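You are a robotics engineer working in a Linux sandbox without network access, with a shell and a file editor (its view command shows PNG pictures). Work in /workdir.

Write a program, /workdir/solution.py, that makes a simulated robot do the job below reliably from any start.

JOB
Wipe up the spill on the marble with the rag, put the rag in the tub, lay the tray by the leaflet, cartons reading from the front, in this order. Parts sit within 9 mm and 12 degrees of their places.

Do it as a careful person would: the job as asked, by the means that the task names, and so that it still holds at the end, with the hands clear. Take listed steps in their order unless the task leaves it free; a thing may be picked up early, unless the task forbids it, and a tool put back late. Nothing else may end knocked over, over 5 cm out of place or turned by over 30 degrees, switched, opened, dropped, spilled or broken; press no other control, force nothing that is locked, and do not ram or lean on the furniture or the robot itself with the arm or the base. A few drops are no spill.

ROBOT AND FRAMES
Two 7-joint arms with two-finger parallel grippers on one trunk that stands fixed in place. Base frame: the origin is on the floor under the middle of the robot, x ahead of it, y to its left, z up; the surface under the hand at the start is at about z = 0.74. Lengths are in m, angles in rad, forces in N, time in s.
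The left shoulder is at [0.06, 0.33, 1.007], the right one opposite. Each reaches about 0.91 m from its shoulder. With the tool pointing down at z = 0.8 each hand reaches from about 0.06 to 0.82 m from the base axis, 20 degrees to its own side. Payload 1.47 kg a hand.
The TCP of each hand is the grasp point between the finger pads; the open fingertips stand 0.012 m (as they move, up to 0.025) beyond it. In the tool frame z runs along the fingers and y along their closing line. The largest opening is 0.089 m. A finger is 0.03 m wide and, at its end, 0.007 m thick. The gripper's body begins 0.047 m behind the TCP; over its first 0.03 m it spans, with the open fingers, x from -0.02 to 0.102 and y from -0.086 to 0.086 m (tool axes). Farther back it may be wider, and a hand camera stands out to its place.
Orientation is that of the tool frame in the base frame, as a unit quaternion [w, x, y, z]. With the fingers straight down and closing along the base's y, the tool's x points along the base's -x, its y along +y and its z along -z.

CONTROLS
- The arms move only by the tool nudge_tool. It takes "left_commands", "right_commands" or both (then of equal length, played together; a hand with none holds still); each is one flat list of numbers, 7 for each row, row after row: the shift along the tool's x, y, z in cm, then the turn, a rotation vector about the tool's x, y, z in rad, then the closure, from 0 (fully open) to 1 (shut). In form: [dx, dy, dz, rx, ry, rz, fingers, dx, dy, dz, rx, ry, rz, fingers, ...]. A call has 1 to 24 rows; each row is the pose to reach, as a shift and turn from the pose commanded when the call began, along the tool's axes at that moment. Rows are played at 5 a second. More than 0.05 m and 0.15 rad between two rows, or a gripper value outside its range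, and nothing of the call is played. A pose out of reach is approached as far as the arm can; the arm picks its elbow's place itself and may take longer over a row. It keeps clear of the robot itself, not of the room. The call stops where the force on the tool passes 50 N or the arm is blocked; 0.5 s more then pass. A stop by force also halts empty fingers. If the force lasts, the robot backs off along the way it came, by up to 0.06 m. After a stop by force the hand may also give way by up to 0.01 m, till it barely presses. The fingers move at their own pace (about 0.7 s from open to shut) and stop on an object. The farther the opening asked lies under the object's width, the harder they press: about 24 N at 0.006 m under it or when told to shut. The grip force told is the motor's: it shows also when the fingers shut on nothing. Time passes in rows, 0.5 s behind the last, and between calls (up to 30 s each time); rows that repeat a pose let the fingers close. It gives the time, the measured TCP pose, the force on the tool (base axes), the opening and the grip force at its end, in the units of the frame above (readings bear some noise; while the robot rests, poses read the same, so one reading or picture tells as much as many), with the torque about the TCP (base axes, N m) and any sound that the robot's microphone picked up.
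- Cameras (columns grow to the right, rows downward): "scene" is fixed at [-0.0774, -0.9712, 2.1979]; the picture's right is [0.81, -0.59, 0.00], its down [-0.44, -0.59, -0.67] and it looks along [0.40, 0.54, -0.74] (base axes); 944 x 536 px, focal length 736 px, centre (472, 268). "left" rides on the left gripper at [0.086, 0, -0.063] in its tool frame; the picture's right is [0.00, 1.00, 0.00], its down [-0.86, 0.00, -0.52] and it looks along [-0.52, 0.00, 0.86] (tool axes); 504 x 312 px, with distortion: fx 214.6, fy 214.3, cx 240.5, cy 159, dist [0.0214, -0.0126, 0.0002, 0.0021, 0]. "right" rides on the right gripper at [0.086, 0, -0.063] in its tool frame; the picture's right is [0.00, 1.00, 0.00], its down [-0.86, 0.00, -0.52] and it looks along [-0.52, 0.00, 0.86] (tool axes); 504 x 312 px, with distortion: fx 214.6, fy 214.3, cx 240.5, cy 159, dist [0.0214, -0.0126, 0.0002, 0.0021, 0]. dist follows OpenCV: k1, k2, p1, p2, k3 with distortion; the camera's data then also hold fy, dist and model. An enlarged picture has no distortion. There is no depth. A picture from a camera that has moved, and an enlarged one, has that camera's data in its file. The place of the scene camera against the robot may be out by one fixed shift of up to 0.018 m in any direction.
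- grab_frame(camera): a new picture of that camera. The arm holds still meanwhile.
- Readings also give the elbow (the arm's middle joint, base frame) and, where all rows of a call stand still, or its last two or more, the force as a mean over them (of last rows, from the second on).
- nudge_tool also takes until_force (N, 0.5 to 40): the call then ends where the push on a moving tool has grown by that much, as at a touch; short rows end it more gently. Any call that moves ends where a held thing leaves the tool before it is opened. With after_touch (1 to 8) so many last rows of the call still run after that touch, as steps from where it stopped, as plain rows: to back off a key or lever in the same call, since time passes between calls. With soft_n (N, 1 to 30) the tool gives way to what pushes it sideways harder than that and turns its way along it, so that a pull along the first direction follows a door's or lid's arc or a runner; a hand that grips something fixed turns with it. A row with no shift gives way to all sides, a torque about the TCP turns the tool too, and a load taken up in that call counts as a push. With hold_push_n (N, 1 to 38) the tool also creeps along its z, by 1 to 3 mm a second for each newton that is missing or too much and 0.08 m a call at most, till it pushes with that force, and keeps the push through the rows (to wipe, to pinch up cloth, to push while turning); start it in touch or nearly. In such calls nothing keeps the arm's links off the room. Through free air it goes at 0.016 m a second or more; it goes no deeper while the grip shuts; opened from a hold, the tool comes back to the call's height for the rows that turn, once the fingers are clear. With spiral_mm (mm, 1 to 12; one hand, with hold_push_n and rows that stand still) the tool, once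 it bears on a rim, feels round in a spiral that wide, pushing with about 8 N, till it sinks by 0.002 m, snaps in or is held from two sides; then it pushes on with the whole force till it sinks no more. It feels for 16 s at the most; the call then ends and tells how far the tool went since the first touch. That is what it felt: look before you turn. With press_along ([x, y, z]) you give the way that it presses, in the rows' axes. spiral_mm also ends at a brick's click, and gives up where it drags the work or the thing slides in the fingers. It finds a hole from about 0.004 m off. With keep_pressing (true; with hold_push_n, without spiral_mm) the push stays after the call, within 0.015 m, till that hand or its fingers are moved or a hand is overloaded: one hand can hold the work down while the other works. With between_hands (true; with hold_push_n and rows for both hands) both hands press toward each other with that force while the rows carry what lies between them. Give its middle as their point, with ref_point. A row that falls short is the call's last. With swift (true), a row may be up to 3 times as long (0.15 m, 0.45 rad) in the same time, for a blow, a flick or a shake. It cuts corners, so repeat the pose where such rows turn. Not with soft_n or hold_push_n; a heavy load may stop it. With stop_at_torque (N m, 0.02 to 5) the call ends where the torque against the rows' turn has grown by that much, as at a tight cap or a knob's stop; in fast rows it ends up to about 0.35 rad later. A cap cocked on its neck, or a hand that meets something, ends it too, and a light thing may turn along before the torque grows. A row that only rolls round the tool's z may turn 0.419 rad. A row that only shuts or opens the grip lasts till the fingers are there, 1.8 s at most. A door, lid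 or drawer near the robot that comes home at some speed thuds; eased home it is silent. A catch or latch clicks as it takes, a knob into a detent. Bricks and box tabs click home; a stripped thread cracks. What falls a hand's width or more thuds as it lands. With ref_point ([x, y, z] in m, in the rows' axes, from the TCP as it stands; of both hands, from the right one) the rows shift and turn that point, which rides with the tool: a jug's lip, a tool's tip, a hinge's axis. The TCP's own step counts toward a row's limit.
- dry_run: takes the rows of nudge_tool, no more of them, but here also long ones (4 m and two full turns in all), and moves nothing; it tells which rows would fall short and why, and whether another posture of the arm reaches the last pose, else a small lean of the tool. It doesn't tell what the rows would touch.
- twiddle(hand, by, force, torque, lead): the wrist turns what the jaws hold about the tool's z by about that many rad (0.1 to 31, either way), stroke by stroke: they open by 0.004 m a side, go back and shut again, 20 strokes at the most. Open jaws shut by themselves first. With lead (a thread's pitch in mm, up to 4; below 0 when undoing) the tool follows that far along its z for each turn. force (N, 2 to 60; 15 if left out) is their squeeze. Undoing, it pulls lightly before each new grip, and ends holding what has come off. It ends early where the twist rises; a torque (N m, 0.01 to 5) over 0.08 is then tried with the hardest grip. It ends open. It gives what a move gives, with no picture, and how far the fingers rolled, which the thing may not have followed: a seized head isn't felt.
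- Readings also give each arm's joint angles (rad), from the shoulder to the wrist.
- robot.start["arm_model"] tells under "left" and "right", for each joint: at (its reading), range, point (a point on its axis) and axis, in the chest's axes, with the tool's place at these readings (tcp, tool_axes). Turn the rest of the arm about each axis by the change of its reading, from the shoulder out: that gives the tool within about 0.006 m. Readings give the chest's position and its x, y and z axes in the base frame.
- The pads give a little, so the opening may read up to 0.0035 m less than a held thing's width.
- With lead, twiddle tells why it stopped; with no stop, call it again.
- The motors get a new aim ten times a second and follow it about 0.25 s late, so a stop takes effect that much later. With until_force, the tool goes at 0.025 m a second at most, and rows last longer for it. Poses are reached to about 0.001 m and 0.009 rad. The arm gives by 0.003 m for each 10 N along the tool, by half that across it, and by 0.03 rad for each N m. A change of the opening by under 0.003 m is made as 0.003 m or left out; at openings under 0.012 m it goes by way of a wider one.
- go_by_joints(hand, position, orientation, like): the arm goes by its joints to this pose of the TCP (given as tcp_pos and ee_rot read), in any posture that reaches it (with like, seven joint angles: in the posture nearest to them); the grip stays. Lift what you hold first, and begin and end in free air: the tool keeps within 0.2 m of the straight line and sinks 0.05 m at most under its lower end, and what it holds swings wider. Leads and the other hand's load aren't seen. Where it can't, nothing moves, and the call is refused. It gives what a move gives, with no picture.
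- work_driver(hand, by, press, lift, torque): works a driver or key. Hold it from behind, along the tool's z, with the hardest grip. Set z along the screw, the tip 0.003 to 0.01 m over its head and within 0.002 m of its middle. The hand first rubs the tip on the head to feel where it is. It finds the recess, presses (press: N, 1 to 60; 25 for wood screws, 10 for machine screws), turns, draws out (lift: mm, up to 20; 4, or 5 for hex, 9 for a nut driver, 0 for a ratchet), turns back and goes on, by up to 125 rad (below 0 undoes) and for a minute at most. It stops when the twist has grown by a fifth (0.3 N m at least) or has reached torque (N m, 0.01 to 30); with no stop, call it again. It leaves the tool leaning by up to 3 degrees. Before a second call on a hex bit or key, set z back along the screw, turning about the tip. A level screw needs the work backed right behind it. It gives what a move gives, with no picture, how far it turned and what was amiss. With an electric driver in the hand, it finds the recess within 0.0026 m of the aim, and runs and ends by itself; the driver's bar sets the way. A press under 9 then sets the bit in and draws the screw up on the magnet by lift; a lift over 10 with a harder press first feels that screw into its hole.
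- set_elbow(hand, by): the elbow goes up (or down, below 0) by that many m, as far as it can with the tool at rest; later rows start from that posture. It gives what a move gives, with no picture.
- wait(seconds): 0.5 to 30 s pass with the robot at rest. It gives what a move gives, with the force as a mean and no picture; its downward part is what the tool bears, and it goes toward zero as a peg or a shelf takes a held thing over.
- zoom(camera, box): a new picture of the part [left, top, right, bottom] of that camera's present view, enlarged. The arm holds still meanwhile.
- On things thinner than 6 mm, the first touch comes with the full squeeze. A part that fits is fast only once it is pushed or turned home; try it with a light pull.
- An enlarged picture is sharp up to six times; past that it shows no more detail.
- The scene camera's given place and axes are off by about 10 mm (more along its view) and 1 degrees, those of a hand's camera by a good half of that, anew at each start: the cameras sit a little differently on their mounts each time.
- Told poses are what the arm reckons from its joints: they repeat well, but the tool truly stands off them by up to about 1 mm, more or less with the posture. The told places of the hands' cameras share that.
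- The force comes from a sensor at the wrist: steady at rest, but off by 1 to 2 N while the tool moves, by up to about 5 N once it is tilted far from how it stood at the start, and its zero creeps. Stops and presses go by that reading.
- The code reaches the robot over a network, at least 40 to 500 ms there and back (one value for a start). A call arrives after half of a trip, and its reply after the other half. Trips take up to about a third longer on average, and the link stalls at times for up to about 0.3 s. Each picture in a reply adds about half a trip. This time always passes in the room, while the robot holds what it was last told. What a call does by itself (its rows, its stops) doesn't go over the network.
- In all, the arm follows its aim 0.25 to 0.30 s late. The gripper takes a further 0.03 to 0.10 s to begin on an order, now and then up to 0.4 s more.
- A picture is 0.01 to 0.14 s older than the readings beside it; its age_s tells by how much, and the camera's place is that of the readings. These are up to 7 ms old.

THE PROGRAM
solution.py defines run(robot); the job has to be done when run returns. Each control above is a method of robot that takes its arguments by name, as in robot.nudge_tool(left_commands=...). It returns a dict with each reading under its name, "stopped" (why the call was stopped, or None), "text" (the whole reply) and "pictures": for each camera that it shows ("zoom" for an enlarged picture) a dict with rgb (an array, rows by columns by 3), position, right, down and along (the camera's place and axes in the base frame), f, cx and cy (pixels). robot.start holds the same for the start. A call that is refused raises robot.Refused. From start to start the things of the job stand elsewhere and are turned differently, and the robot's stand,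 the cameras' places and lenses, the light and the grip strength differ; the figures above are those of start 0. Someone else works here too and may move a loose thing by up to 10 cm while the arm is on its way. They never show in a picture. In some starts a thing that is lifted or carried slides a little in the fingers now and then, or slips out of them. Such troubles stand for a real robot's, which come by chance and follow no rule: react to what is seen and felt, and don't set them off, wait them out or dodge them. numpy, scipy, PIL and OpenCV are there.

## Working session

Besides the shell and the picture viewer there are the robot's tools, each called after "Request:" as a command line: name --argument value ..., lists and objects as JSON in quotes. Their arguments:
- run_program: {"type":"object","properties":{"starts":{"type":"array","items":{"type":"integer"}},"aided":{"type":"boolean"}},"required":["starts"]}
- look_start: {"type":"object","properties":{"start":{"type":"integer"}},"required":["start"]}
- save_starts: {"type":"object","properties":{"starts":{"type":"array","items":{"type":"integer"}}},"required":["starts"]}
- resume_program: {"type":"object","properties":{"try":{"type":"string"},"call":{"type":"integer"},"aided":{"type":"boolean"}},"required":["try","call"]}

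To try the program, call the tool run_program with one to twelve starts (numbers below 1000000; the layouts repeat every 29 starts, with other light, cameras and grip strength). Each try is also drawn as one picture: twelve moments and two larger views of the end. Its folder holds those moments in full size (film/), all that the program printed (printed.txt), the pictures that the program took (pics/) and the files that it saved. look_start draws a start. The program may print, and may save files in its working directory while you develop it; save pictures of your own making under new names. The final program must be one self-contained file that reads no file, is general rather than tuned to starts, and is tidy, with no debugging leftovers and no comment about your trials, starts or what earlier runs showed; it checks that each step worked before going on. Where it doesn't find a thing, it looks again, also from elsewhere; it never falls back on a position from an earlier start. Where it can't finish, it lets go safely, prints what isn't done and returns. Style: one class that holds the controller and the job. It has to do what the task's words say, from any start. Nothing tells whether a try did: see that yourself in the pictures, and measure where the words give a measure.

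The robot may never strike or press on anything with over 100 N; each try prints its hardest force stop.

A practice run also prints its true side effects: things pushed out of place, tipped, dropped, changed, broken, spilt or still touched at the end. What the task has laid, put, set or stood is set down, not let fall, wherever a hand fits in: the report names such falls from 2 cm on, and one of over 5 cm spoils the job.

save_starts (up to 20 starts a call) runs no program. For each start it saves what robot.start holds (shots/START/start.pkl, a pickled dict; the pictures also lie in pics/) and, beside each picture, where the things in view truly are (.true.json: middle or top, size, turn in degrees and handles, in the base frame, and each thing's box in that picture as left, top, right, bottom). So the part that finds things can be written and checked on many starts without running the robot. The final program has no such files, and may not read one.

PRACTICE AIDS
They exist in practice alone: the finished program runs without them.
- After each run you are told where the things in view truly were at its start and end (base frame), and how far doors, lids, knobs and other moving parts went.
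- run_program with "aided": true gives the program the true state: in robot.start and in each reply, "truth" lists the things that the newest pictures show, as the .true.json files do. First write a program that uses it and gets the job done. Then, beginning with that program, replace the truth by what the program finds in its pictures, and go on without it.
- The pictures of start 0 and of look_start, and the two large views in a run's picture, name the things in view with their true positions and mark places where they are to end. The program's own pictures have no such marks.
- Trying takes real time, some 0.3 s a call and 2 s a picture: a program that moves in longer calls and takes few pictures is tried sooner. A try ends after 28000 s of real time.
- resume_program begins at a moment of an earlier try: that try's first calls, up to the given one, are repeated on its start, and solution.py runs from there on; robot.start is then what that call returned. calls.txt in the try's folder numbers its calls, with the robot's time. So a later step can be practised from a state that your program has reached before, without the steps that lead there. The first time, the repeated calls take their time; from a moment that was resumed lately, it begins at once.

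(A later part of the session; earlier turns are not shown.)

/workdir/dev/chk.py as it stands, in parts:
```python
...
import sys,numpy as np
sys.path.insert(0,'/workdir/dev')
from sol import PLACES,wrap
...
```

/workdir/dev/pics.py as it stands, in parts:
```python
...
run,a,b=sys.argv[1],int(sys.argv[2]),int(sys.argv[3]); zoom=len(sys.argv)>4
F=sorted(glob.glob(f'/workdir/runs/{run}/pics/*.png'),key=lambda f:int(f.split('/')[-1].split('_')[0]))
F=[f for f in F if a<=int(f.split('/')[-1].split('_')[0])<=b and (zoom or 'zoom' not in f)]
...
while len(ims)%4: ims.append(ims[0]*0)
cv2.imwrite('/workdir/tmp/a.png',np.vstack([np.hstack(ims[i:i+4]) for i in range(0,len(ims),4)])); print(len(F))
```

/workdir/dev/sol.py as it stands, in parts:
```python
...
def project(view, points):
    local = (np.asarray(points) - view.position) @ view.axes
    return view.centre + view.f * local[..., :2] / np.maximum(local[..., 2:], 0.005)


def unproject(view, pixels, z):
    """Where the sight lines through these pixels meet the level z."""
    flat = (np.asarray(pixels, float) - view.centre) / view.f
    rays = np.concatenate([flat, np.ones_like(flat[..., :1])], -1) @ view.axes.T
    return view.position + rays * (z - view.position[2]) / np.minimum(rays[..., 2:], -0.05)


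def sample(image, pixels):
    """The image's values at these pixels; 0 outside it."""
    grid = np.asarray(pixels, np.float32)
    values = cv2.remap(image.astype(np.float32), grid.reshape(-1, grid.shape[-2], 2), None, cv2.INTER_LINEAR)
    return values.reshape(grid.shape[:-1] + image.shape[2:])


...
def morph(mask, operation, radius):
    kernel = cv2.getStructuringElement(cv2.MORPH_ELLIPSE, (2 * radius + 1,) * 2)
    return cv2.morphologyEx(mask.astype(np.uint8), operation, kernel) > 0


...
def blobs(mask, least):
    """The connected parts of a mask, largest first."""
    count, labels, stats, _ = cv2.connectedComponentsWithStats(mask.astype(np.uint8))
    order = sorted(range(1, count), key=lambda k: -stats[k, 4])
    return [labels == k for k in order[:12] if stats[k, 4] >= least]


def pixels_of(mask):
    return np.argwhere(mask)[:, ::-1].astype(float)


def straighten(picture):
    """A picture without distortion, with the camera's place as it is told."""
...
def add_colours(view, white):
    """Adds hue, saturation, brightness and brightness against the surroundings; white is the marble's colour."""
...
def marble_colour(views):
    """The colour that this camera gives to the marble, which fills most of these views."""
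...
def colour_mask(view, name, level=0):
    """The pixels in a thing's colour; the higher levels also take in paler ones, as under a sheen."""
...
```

```bash
cd /workdir && sed -n 420,860p solution.py
```

```text
        return np.zeros((len(poses), 1)), np.zeros((len(poses), 1), bool), np.ones(1, bool)
    pixels = project(view, carried(poses, np.concatenate(points)))
    across = np.array(normals) * np.clip(0.9 * millimetre(view, middle), 1.2, 2.2)
    steps = (sample(view.logarithm, pixels + across) - sample(view.logarithm, pixels - across))
    seen = sample(view.inner, pixels).reshape(len(poses), -1, 4).min(2) > 0.99
    return abs(steps.reshape(len(poses), -1, 4, 3).mean(2)).max(2) * seen, seen, np.array(outer)


def fit_edges(view, kind, pose, stages):
    """Moves a carton's pose onto its edges, trying in each stage all the given changes of it (in its own frame).

    Returns the pose and the part of its visible outline along which there is an edge."""
    for changes in stages:
        poses = pose @ changes
        steps, seen, outer = edge_steps(view, kind, poses)
        best = np.where(seen, np.sqrt(np.minimum(steps, 1.0)), 0.25).sum(1).argmax()
        pose = poses[best]
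    return pose, (steps[best, outer] > 0.07).sum() / max(8, seen[best, outer].sum())


def level_changes(along, across, turn):
    """All changes of a pose in its level plane; each of the three ranges is (step, steps to either side)."""
    return np.array([frame((x, y, 0), yaw) for x, y, yaw in
                     block(*(step * np.arange(-count, count + 1) for step, count in (along, across, turn)))])


FINE = level_changes((0.0005, 3), (0.0005, 3), (0.005, 3))
SEARCH = {"long": [level_changes((0, 0), (0.0013, 7), (0.013, 7)), level_changes((0.0012, 55), (0, 0), (0, 0)), FINE],
          "small": [level_changes((0.0015, 5), (0.0015, 5), (0.045, 5)),
                    level_changes((0.0007, 2), (0.0007, 2), (0.015, 3)), FINE]}


def has_colour(view, name, pose):
    """Whether the top of a carton in this pose shows its colour, be it pale under a sheen."""
    top = painted(view, apply(pose, HULL[KIND[name]][1::2] * (0.9, 0.8, 1))) & view.valid
    if top.sum() < 20:
        return False
    if name in COLOUR:
        return colour_mask(view, name, 2)[top].mean() > 0.4
    return colour_mask(view, name, 2)[top].mean() > 0.25 and np.median((view.value * view.saturation)[top]) < 0.07


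def sight_carton(view, name, guess):
    """Fits a carton near a guessed pose; gives (pose, agreement from 0 to 1)."""
    pose, on_edge = fit_edges(view, KIND[name], guess, SEARCH[KIND[name]])
    return pose, on_edge * has_colour(view, name, pose)


def sight_cartons(view, name, level, floor_at):
    """Fits a carton to each patch of its colour; yields (pose, agreement from 0 to 1)."""
    for blob, middle, _, yaw in patches_of(view, name, level):
        pose, edges = resting(name, middle, yaw, floor_at(middle)), edge_points(view, blob)
        if KIND[name] == "small" and len(edges) >= 20:
            pose = max((fit_outline(view, HULL["small"], edges, pose @ frame(yaw=turn)) for turn in (0, PI / 4)),
                       key=lambda fit: fit[1])[0]
        yield sight_carton(view, name, pose)


def bottle_masks(view, pose):
    """The pixels of a bottle's body, of its black cap and of the coloured disc on that."""
    body, cap, top = (painted(view, apply(pose, points)) for points in (HULL["bottle"], CAP, LID))
    height = apply(np.linalg.inv(pose), view.position)[2]
    top &= height > 0.029
    cap &= ~(top if height > 0.0155 else body)
    return body & ~cap & ~top, cap, top


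def cap_contrast(view, cap, coloured):
    if min((cap & view.valid).sum(), (coloured & view.valid).sum()) < 3:
        return -1.0
    return 1 - np.median(view.value[cap & view.valid]) / np.percentile(view.value[coloured & view.valid], 70)


def match_standing(view, name, pose):
    """Shifts a standing bottle to where its body, black cap and coloured top fit best; gives (pose, agreement)."""
    colour = (colour_mask(view, name, 2) * np.clip(view.shade / 0.3, 0, 1)).astype(np.float32)
    dark = np.clip((0.75 - view.shade) / 0.45, 0, 1).astype(np.float32)
    for reach in (22, 5, 0):
        body, cap, top = bottle_masks(view, pose)
        if min((cap & view.valid).sum(), ((body | top) & view.valid).sum()) < 3:
            return pose, 0.0
        halo = morph(body | cap, cv2.MORPH_DILATE, max(2, int(3 * millimetre(view, pose)))) & ~(body | cap | top)
        if reach:
            x, y, w, h = cv2.boundingRect(halo.astype(np.uint8))
            pad = int(reach * millimetre(view, pose)) + 1
            score = sum(cv2.matchTemplate(np.pad(image, pad)[y:y + h + 2 * pad, x:x + w + 2 * pad],
                                          weights[y:y + h, x:x + w].astype(np.float32), cv2.TM_CCORR)
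                        for image, weights in ((colour, 0.5 * body + 1.0 * top - 0.5 * cap - 0.3 * halo),
                                               (dark, 1.0 * cap - 1.0 * top - 0.3 * halo)))
            shift = np.array(np.unravel_index(score.argmax(), score.shape))[::-1] - pad
            anchor = apply(pose, (0, 0, 0.022))
            pose = frame(unproject(view, project(view, anchor) + shift, anchor[2]) - anchor) @ pose
    lid, alone = 1.0, 1.35 - colour[halo].mean()
    if (top & view.valid).sum() > 20:
        lid = (colour_mask(view, name, 3) & (view.shade > 0.3))[top].mean() + 0.45
        alone = max(alone, dark[cap].mean() + 0.1)
    coloured = colour[(body | top) & view.valid].mean() + 0.1
    return pose, min(coloured, cap_contrast(view, cap, body | top) + 0.5, lid, alone, 1.0)


def match_lying(view, name, pose):
    """Fits a lying bottle's body to the patch of its colour; gives (pose, agreement)."""
    near = painted(view, apply(pose, HULL["bottle"] * (2, 2, 1.5)))
    for blob in blobs(colour_mask(view, name, 1) & (view.shade > 0.2) & near, 30)[:1]:
        blob, edges, tipped = filled(blob), edge_points(view, blob), frame(pitch=PI / 2)
        if len(edges) >= 12:
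            level, on_edge = fit_outline(view, apply(tipped, HULL["bottle"]), edges, pose @ tipped.T)
            body, cap, _ = bottle_masks(view, level @ tipped)
            overlap = (body & blob).sum() / ((body & view.valid) | blob).sum()
            pale_cap = max(0.0, 0.5 - cap_contrast(view, cap, body))
            return level @ tipped, 0.12 + 0.75 * overlap + 0.25 * on_edge - pale_cap
    return pose, 0.0


def sight_bottles(view, name, level, floor_at):
    """Fits a bottle, standing or else lying, to each patch of its colour; yields (pose, agreement from 0 to 1)."""
    scale = 0.001 * view.f / (view.position[2] - TABLE)
    for blob in blobs(colour_mask(view, name, level) & (view.shade > 0.3), 40 * scale ** 2):
        fits = []
        for height, longest in ((0.025, 0.1), (0.058, 0.03)):
            middle, sides, yaw = rectangle(unproject(view, pixels_of(blob), TABLE + height))
            if sides[0] < longest:
                fits.append(match_standing(view, name, resting(name, middle, 0, floor_at(middle))))
        middle, sides, yaw = rectangle(unproject(view, pixels_of(blob), TABLE + 0.012))
        if 0.03 < sides[0] < 0.08 and sides[1] < 0.04 and all(agreement < 0.88 for _, agreement in fits):
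            bodies = [frame((*middle, floor_at(middle) + 0.0115), yaw + turn, PI / 2) for turn in (0, PI)]
            fits += [match_lying(view, name, body @ frame((0, 0, 0.007))) for body in bodies]
        yield from fits


def read_print(view, name, pose):
    """Turns a carton's pose so that its logo is where the print has it; None if the logo is not plain to see."""
    x, y, radius = LOGO[KIND[name]]
    top, ink = SIZE[KIND[name]][2] / 2, view.balanced.min(2)
    turned = [pose @ frame(yaw=turn) for turn in np.arange(0, 2 * PI, PI if KIND[name] == "long" else PI / 2)]
    centres = block(*[c + np.arange(-4, 5) * 0.0005 for c in (x, y)], (top,))[:, None]
    scores = []
    for candidate in turned:
        on, off = (sample(ink, project(view, apply(candidate, centres + circle(r, 0))))
                   for r in (radius, radius + 0.0022))
        scores.append(np.percentile((on - off) / (on + off + 0.05), 25, axis=1).max())
    second, best = np.sort(scores)[-2:]
    return turned[int(np.argmax(scores))] if best > 0.07 and best > 2.5 * second else None


def refit(view, name, pose):
    """Fits a part near a pose; gives (pose, agreement from 0 to 1)."""
    fit = sight_carton if KIND[name] != "bottle" else match_lying if lying(pose) else match_standing
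    return fit(view, name, pose)


def distinct(sightings, apart):
    """The sightings, best first, without those that lie nearer than that to a better one."""
    ranked = sorted(sightings, key=lambda sighting: -sighting[1])
    return [s for k, s in enumerate(ranked) if all(gap(s[0], better[0]) > apart for better in ranked[:k])]


SIGHT = {"long": sight_cartons, "small": sight_cartons, "bottle": sight_bottles,
         "tray": sight_large, "tub": sight_large, "rag": sight_large}


def extent(name, pose):
    """Points that span the whole of a thing."""
    return apply(pose, np.r_[HULL["bottle"], CAP] if KIND[name] == "bottle" else HULL[KIND[name]])


def outside(*parts):
    """Signed distance to a solid, from the signed distances to the bounds that make it."""
    parts = np.array(np.broadcast_arrays(*parts))
    return np.linalg.norm(np.maximum(parts, 0), axis=0) + np.minimum(parts.max(0), 0)


def footprint_distance(kind, x, y):
    radius = {"tray": 0.028, "tub": 0.01, "bottle": 0.0115}.get(kind, 0.0)
    return outside(abs(x) - SIZE[kind][0] / 2 + radius, abs(y) - SIZE[kind][1] / 2 + radius) - radius


def distance(name, pose, points):
    """How far points are from a thing; of the tray and the tub only the rim counts."""
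    kind = KIND[name]
    x, y, z = np.moveaxis((points - pose[:3, 3]) @ pose[:3, :3], -1, 0)
    _, depth, height = SIZE[kind]
    beside = footprint_distance(kind, x, y)
    if kind in ("tray", "tub"):
        return outside(abs(beside + 0.004) - 0.004, z - height / 2)
    if kind == "leaflet":
        face = (z + height / 2) * np.cos(LEAFLET_SLOPE) - (y + depth / 2) * np.sin(LEAFLET_SLOPE)
        return np.maximum(face, outside(beside, z - height / 2)) - 0.006
    return outside(beside, abs(z) - height / 2)


def clearance(points, things):
    """The least distance of each set of points (along the last axis but one) from any of the things."""
    least = np.full(points.shape[:-2], 0.05)
    low, high = points.reshape(-1, 3).min(0), points.reshape(-1, 3).max(0)
    for name, pose in things.items():
        if outside(*np.maximum(low - pose[:3, 3], pose[:3, 3] - high)) < np.linalg.norm(SIZE[KIND[name]]) / 2 + 0.05:
            least = np.minimum(least, distance(name, pose, points).min(-1))
    return least


def rim_points(name, pose, spacing=0.008):
    """Points all round the foot and the top of a thing."""
    length, width, height = SIZE[KIND[name]]
    along, across = (np.linspace(-s / 2, s / 2, int(s / spacing) + 2) for s in (length, width))
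    heights = (-height / 2, height / 2)
    points = np.r_[block(along, across[[0, -1]], heights), block(along[[0, -1]], across, heights)]
    return apply(pose, points[footprint_distance(KIND[name], *points.T[:2]) < 0.002])


def lying(pose):
    return pose[2, 2] < 0.7


def flat(name, pose):
    """Whether a part stands upright on the marble or on the tray's floor."""
    return pose[2, 2] > 0.998 and pose[2, 3] < TABLE + TRAY_FLOOR + SIZE[KIND[name]][2] / 2 + 0.002


def surface(things, points):
    """How high the marble, or what lies on it, is under each point."""
    heights = np.full(len(points), TABLE)
    for name, pose in things.items():
        if KIND[name] in ("tray", "tub", "long", "small"):
            x, y, _ = apply(np.linalg.inv(frame(pose[:3, 3], yaw_of(pose))), points).T
            inside, top = -footprint_distance(KIND[name], x, y), pose[2, 3] + SIZE[KIND[name]][2] / 2
            if name in ("tray", "tub"):
                top = np.interp(inside, (0.004, 0.008), (top, TABLE + TRAY_FLOOR))
            heights = np.where(inside > 0, np.maximum(heights, top), heights)
    return heights


def settled(name, pose, things, eye):
    """How a part rests on the things under it, if it is where this pose is as seen from the eye."""
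    length, width, height = SIZE[KIND[name]]
    sole, slopes, middle, turn = np.zeros((1, 3)), (0, 0), 0.0, 0.0
    if KIND[name] != "bottle":
        sole = block(*[np.linspace(0.002 - s / 2, s / 2 - 0.002, int(s / 0.004)) for s in (length, width)], (0,))
        slopes = (0.6, 0.6)
    elif lying(pose):
        sole = block(np.linspace(-0.027, 0.027, 14), np.linspace(-0.008, 0.008, 9), (0,))
        sole[:, 2] = width / 2 - np.sqrt(width ** 2 / 4 - sole[:, 1] ** 2)
        height, slopes, middle, turn = width, (0.6, 0), -0.004, PI / 2
    level = frame(pose[:3, 3], yaw_of(pose))
    heights = surface(things, apply(level, sole))
    z, dx, dy = (heights[0], 0, 0) if np.ptp(heights) == 0 else linprog(
        (1, middle, 0), -np.c_[np.ones(len(sole)), sole[:, :2]], sole[:, 2] - heights,
        bounds=[(None, None)] + [(-slope, slope) for slope in slopes]).x
    level[:3, :3] = level[:3, :3] @ Rotation.from_euler("YX", (-np.arctan(dx), np.arctan(dy))).as_matrix()
    level[:3, 3] = eye + (pose[:3, 3] - eye) * (z + height / 2 / level[2, 2] - eye[2]) / (pose[2, 3] - eye[2])
    return level @ frame(pitch=turn)


def gripper_points(opening):
    """Points on the fingers, the gripper's body and the wrist, in the tool frame."""
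    tip, half = tip_length(opening), opening / 2
    parts = [block(np.linspace(-0.02, 0.102, 8), np.linspace(-0.086, 0.086, 11), (-0.047,)),
             block((-0.03, 0.04, 0.115), (-0.086, 0, 0.086), (-0.08,)),
             block((-0.055, 0.03, 0.115), (-0.06, 0, 0.06), (-0.12,)),
             block((-0.06, 0.06), (-0.06, 0.06), (-0.18, -0.24))]
    for back, thick in ((0, 0.007), (0.006, 0.009), (0.012, 0.0115), (0.018, 0.014), (0.027, 0.015), (0.036, 0.017),
                        (0.048, 0.024), (0.06, 0.03)):
        parts.append(block(np.linspace(-0.015, 0.015, 6), (-half - thick, -half, half, half + thick), (tip - back,)))
    return np.concatenate(parts)


def strain(hand, tools):
    """How hard tool poses are for an arm: 0 at ease, rising toward full stretch and the wrist's stop, then inf."""
    x, z = tools[:, :3, 0], tools[:, :3, 2]
    wrist = tools[:, :3, 3] - WRIST * z - SHOULDER[hand]
    outward = wrist - (wrist * z).sum(1)[:, None] * z
    outward /= np.linalg.norm(outward, axis=1)[:, None]
    stretch = np.linalg.norm(wrist - 0.076 * outward, axis=1)
    twist = np.arccos(np.clip((outward * x).sum(1), -1, 1))
    cost = np.maximum(stretch - 0.57, 0) * 12 + np.maximum(twist - 1.0, 0) ** 2 * 0.4
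    across = -SIDE[hand] * (wrist + SHOULDER[hand])[:, 1]
    return np.where((stretch < 0.632) & (stretch > 0.22) & (twist < 2.5) & (across < 0.25), cost, np.inf)


def bearing(hand, pose):
    """The direction in which the wrist lies from the shoulder."""
    wrist = apply(tool_frame(pose), (0, 0, -WRIST)) - SHOULDER[hand]
    return np.arctan2(wrist[1], wrist[0])


def sway(hand, pose):
    """How far the tool's yaw is turned from the one at which the camera is on the side away from the shoulder."""
    return wrap(pose[3] - bearing(hand, pose) - PI)


def unwound(hand, pose):
    """The tool pose with its yaw counted so that turning evenly between two of them never passes the wrist's stop."""
    return np.array([*pose[:3], bearing(hand, pose) + PI + sway(hand, pose), pose[4]])


def raised(pose, by):
    return pose + np.array([0, 0, by, 0, 0])


def between(a, b, step=0.04, turn=0.11):
    """Tool poses from a (left out) to b, no farther apart than step and turn."""
    count = np.ceil(max(np.linalg.norm(b[:3] - a[:3]) / step, np.linalg.norm(b[3:] - a[3:]) / turn, 1))
    return [a + (b - a) * k / count for k in range(1, int(count) + 1)]


def frames(poses):
    return np.array([tool_frame(pose) for pose in poses])


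def list_grips(kind):
    """The ways to hold a kind of thing: the tool's frame in the thing's, the width between the pads, and a cost."""
    length, width, height = SIZE[kind]
    grips = []

    def add(tip, yaw, lean, size, cost, bite=0.0):
        tool = frame(tip, yaw, PI + lean) @ frame((0, 0, bite - tip_length(size)))
        grips.append(SimpleNamespace(tool=tool, width=size, cost=cost, steep=abs(lean) > 1))

    for lean in (0, 0.25, 0.45, 0.65):
        rise = 0.015 * np.sin(lean) - height / 2
        if kind == "small":
            for k in range(4):
                add((0, 0, rise + 0.0065), k * PI / 2, lean, (width, length)[k % 2], lean ** 2)
        elif kind == "long":
            for yaw, offset in itertools.product((0, PI), np.arange(-3, 4) * 0.015):
                add((offset * np.cos(yaw), 0, rise + 0.0065), yaw, lean, width, lean ** 2 + 15 * abs(offset - 0.015))
        elif kind == "bottle":
            add((0, 0, 0.001), 0, lean, width, lean ** 2, 0.008)
        elif kind == "tray":
            for side, turn, offset in itertools.product((-1, 1), (0, PI), (-0.07, 0, 0.07)):
                add((offset, side * 0.085, rise + 0.006), turn, lean, 0.007, lean ** 2 + 8 * abs(offset))
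    if kind == "bottle":
        for lean, bite in ((1.1, 0.003), (PI / 2, 0.007), (-PI / 2, 0.007), (1.9, 0.004), (-1.24, 0.004)):
            add((0, 0, -0.002), 0, lean, width, 2.0, bite)
    return grips


GRIPS = {kind: list_grips(kind) for kind in ("small", "long", "bottle", "tray")}


def spins(name, pose):
    """The poses in which a thing looks the same as in this one."""
    count = 1 if KIND[name] != "bottle" else 2 if lying(pose) else 18
    return np.array([pose @ frame(yaw=2 * PI * k / count) for k in range(count)])


def grip_costs(hand, name, pose, things):
    """For each grip: the cost of coming down on the thing in this pose with it (inf: can't), and the tool's pose."""
    costs, poses = [], []
    for grip in GRIPS[KIND[name]]:
        askew = spins(name, pose) @ grip.tool
        options = [unwound(hand, tool_pose(tool)) for tool in askew]
        tools = frames(options)
        cost = np.maximum(strain(hand, tools), strain(hand, frame((0, 0, 0.09)) @ tools))
        cost += 0.01 * (1 - tools[:, 0, 0]) + 10 * abs(askew[:, 2, 1])
        awkward = [abs(option[4]) > 1.15 or (option[4] > 0.8 and abs(sway(hand, option)) < 0.5) for option in options]
        cost[awkward] = np.inf
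        can = np.isfinite(cost)
        if can.any():
            points = carried(tools[can], gripper_points(grip.width + 0.005))
            room = clearance(points, things) + 0.002
            fits = (room > 0) & (points[..., 2].min(1) > TABLE + 0.0015)
            cost[can] += np.where(fits, (np.maximum(0.012 - room, 0) / 0.007) ** 2, np.inf)
        costs.append(cost.min())
        poses.append(options[cost.argmin()])
    return np.array(costs), poses


def righted(pose):
    """The pose with the wrist over the same spot but the tool leaning little, so that the wrist can turn freely."""
    lean = min(pose[4], 0.4)
    shift = WRIST * (np.sin(pose[4]) - np.sin(lean)) * np.array([np.cos(pose[3]), np.sin(pose[3])])
    return np.array([*pose[:2] + shift, pose[2], pose[3], lean])


def find_route(hand, start, goal, points, things):
    """Corner poses of the lowest way between two tool poses that keeps the points (tool frame) clear of all things."""
    start, goal = unwound(hand, start), unwound(hand, goal)
    along, inward = goal[:2] - start[:2], SHOULDER[hand][:2] - (start + goal)[:2] / 2
    sideways, inward = along[::-1] * (-1, 1) / (np.linalg.norm(along) + 1e-6), inward / np.linalg.norm(inward)
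    detours = (None, 0.06 * sideways, -0.06 * sideways, 0.1 * inward, 0.2 * inward)
    turning = abs(sway(hand, start) - sway(hand, goal)) > 0.15
    for height, detour in itertools.product(np.arange(min(start[2], goal[2]), 1.2, 0.015), detours):
        ends = [raised(pose, max(0, height - pose[2])) for pose in (start, goal)]
        corners = [righted(pose) if turning and pose[4] > 0.5 else pose for pose in ends]
        if detour is not None:
            corners.insert(1, (corners[0] + corners[1]) / 2 + np.r_[detour, 0, 0, 0])
        corners = [ends[0]] + corners + [ends[1]]
        tools = frames([p for a, b in zip(corners, corners[1:]) for p in between(a, b, 0.015, 0.12)])
        if np.isfinite(strain(hand, tools[1:])).all():
            swept = carried(tools, points)
            if swept[..., 2].min() > TABLE + 0.012 and clearance(swept, things).min() > 0.011:
                return corners + [goal]
    return None


def viewpoints(hand, target, reach, aside):
    """Tool poses from which the camera sees a point from that far, each from another direction.

    With aside (rad), the point lies high in the picture and that far to one side, clear of what the hand holds."""
    outward = np.arctan2(*(target - SHOULDER[hand])[1::-1]) + PI
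    for turn, lean in ((0, 0.4), (0, 0.9), (0.9, 0.1), (-0.9, 0.1), (0, 0.05), (0.6, 0.85), (-0.6, 0.85), (0, 1.15),
                       (1.7, 0.1), (-1.7, 0.1)):
        for side in {aside, -aside}:
            pose = np.array([0, 0, 0, outward + turn, lean])
            dip = 0.25 if side else 0.47
            sight = np.array([-np.sin(dip) * np.cos(side), np.sin(side), np.cos(dip) * np.cos(side)])
            pose[:3] = target - apply(tool_frame(pose), CAMERA + reach * sight)
            yield pose


class TrayJob:
    """Works the robot and does the job. What goes wrong beyond mending raises RuntimeError."""

    def __init__(self, robot):
        self.robot = robot
        self.state = dict(robot.start)
        self.closure = {hand: 0.0 for hand in SIDE}
        self.mount = {hand: np.zeros(6) for hand in SIDE}
        self.white = {}                 # the marble's colour in each hand's camera
        self.parked = set()
        self.held = None                # the thing in a hand: hand, name, width, where it was taken, its points
        self.unmoved = None             # a part that looked amiss from close by, but then was found as before
        self.things = {}                # the pose in which each thing was last seen
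        self.missed = set()             # things that are no longer where they were last seen
        self.spill = np.zeros((0, 3))   # points of the marble that are wet
        self.spots = block(np.arange(0.40, 0.83, 0.02), np.arange(-0.34, 0.55, 0.02), (TABLE,))
        self.bare = np.zeros(len(self.spots), bool)     # which of the spots were seen to be marble

    # ---- moving

    def call(self, control, **arguments):
        reply = getattr(self.robot, control)(**arguments)
        self.state.update(reply)
        return reply

    def tool(self, hand):
        matrix = frame(self.state[hand + "_tcp_pos"])
        matrix[:3, :3] = Rotation.from_quat(np.roll(self.state[hand + "_ee_rot"], -1)).as_matrix()
        return matrix
```

```bash
cd /workdir && cat > dev/spillchk.py <<'EOF'
"""before/after views of the spill's place, from a run's own hand pictures"""
import sys,glob,json,cv2,numpy as np
sys.path.insert(0,'/workdir/dev')
import sol as S
def load(f):
    p=json.load(open(f[:-4]+'.json')); p['rgb']=cv2.imread(f)[...,::-1].copy(); return S.straighten(p)
def num(f): return int(f.split('/')[-1].split('_')[0])
rows=[]
for d in sorted(glob.glob(f'/workdir/runs/{sys.argv[1]}_start*')):
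    F=sorted([f for f in glob.glob(d+'/pics/*.png') if f.endswith(('left.png','right.png')) and num(f)>0],key=num)
    first=F[:10]; pts=[]
    for cam in ('left','right'):
        V=[load(f) for f in first if f.endswith(cam+'.png')]; w=S.marble_colour(V)
        for v in V:
            S.add_colours(v,w)
            m=S.morph(S.colour_mask(v,'spill')&(v.shade<0.9)&(v.shade>0.35),cv2.MORPH_OPEN,2)
            for b in S.blobs(m,150)[:1]:
                P=S.unproject(v,S.pixels_of(b),S.TABLE); pts.append((b.sum(),P.mean(0)))
    pts=[p for p in pts if 0.3<p[1][0]<0.85 and abs(p[1][1])<0.6]
    c=max(pts,key=lambda p:p[0])[1]
    t=np.linspace(0.13,-0.13,150); G=np.stack(np.broadcast_arrays(c[0]+t[:,None],c[1]+t[None,:],S.TABLE),-1)
    core=G[40:110,40:110]
    def tile(f):
        v=load(f); px=S.project(v,G); im=S.sample(v.rgb*v.valid[...,None],px).clip(0,255).astype(np.uint8)[...,::-1].copy()
        ok=S.sample(v.valid,S.project(v,core)); g=S.sample(v.rgb,S.project(v,core))
        return im,ok.mean(),(g.max(2)>45).mean(),np.linalg.norm(v.position-c)
    T=[(f,*tile(f)) for f in F]
    good=[x for x in T if x[2]>0.99 and x[3]>0.97]
    a=min([x for x in good if x[0] in first] or T[:1],key=lambda x:x[4])
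    late=[x for x in good if num(x[0])>0.55*num(F[-1])] or good[-3:]
    late=sorted(sorted(late,key=lambda x:x[4])[:3],key=lambda x:num(x[0]))
    r=[]
    for x in [a]+late+[None]*(3-len(late)):
        im=np.zeros((150,150,3),np.uint8) if x is None else (255*(x[1]/255.)**0.8).astype(np.uint8)
        if x: s=f'{d.split("start")[-1]}:{num(x[0])}'; cv2.putText(im,s,(3,14),0,0.45,(0,0,0),3); cv2.putText(im,s,(3,14),0,0.45,(0,255,255),1)
        r.append(im)
    rows.append(np.hstack(r+[np.full((150,12,3),255,np.uint8)])); print(d[-8:],c.round(3))
if len(rows)%2: rows.append(rows[0]*0)
cv2.imwrite('/workdir/tmp/a.png',np.vstack([np.hstack(rows[i:i+2]) for i in range(0,len(rows),2)]))
EOF
python3 dev/spillchk.py 029
```

```text
start194 [ 0.562 -0.135  0.74 ]
start195 [ 0.562 -0.143  0.74 ]
start196 [ 0.542 -0.102  0.74 ]
start197 [ 0.558 -0.148  0.74 ]
start198 [ 0.561 -0.195  0.74 ]
start199 [ 0.554 -0.143  0.74 ]
start200 [ 0.555 -0.249  0.74 ]
start201 [ 0.621 -0.192  0.74 ]
start202 [ 0.55 -0.14  0.74]
start203 [ 0.56  -0.146  0.74 ]
start205 [ 0.55  -0.201  0.74 ]
start206 [ 0.555 -0.141  0.74 ]
```

View /workdir/tmp/a.png

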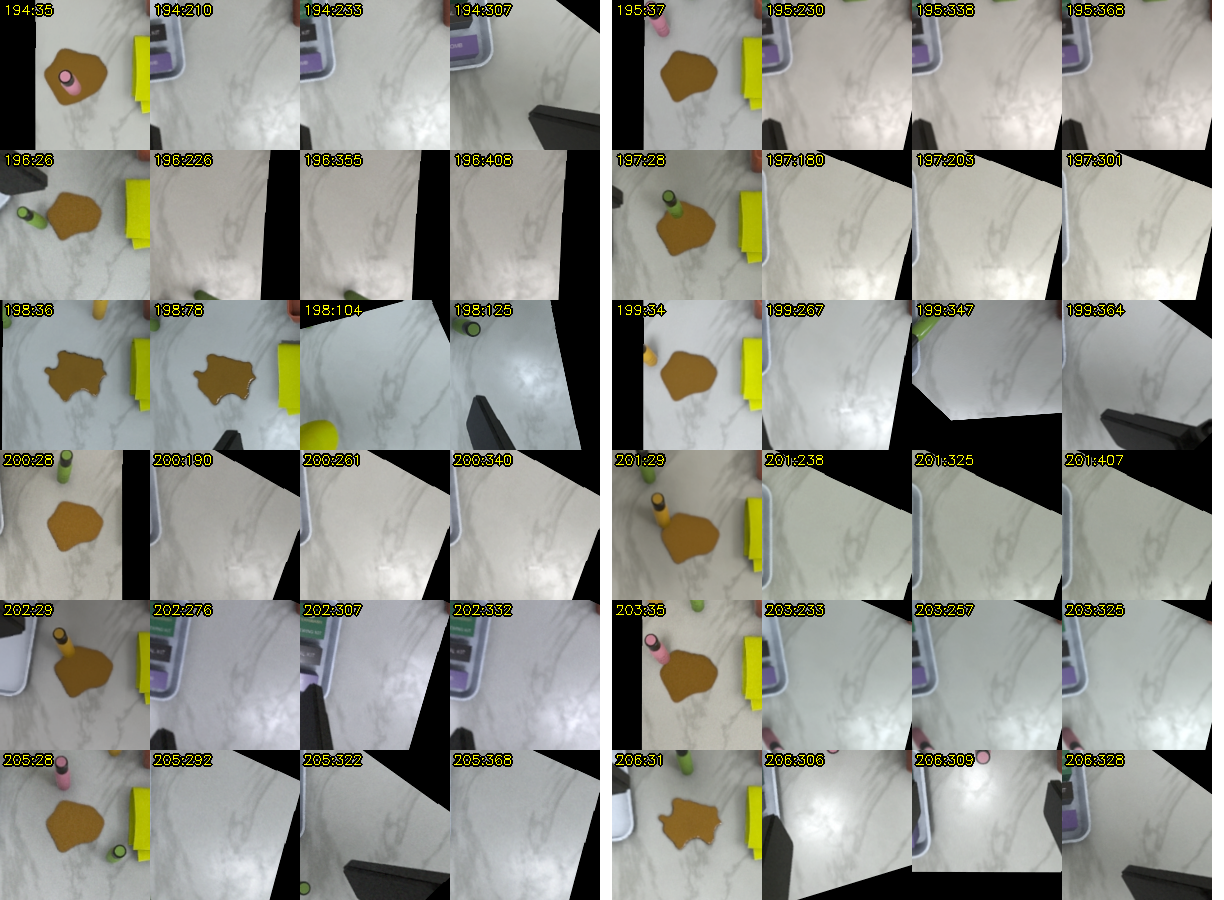

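```bash
cd /workdir && python3 - <<'EOF'
import sys,glob,json,cv2,numpy as np
sys.path.insert(0,'/workdir/dev')
import sol as S
def load(f):
    p=json.load(open(f[:-4]+'.json')); p['rgb']=cv2.imread(f)[...,::-1].copy(); return S.straighten(p)
def num(f): return int(f.split('/')[-1].split('_')[0])
def views(d,c,half,n,pick,lo=0):
    F=sorted([f for f in glob.glob(d+'/pics/*.png') if f.endswith(('left.png','right.png')) and num(f)>lo],key=num)
    t=np.linspace(half,-half,n); G=np.stack(np.broadcast_arrays(c[0]+t[:,None],c[1]+t[None,:],S.TABLE),-1); out=[]
    for f in F:
        v=load(f); px=S.project(v,G)
        if S.sample(v.valid,px)[n//4:-n//4,n//4:-n//4].mean()>0.95:
            im=S.sample(v.rgb*v.valid[...,None],px).clip(0,255).astype(np.uint8)[...,::-1].copy()
            s=f'{d[-3:]}:{num(f)}'; cv2.putText(im,s,(3,14),0,0.5,(0,0,0),3); cv2.putText(im,s,(3,14),0,0.5,(0,255,255),1); out.append(im)
    idx=np.linspace(0,len(out)-1,pick).round().astype(int); return [out[i] for i in idx]
a=views('runs/029_start201',(0.621,-0.192),0.07,300,8)
T=json.load(open('shots/25/pics/000_scene.true.json')); tub=[t for t in T['things'] if t['name']=='tub'][0]['top']
b=views('runs/029_start199',tub,0.14,300,4)
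cv2.imwrite('tmp/a.png',np.vstack([np.hstack(a[:4]),np.hstack(a[4:]),np.hstack(b)]))
EOF
```

```text
(no output)
```

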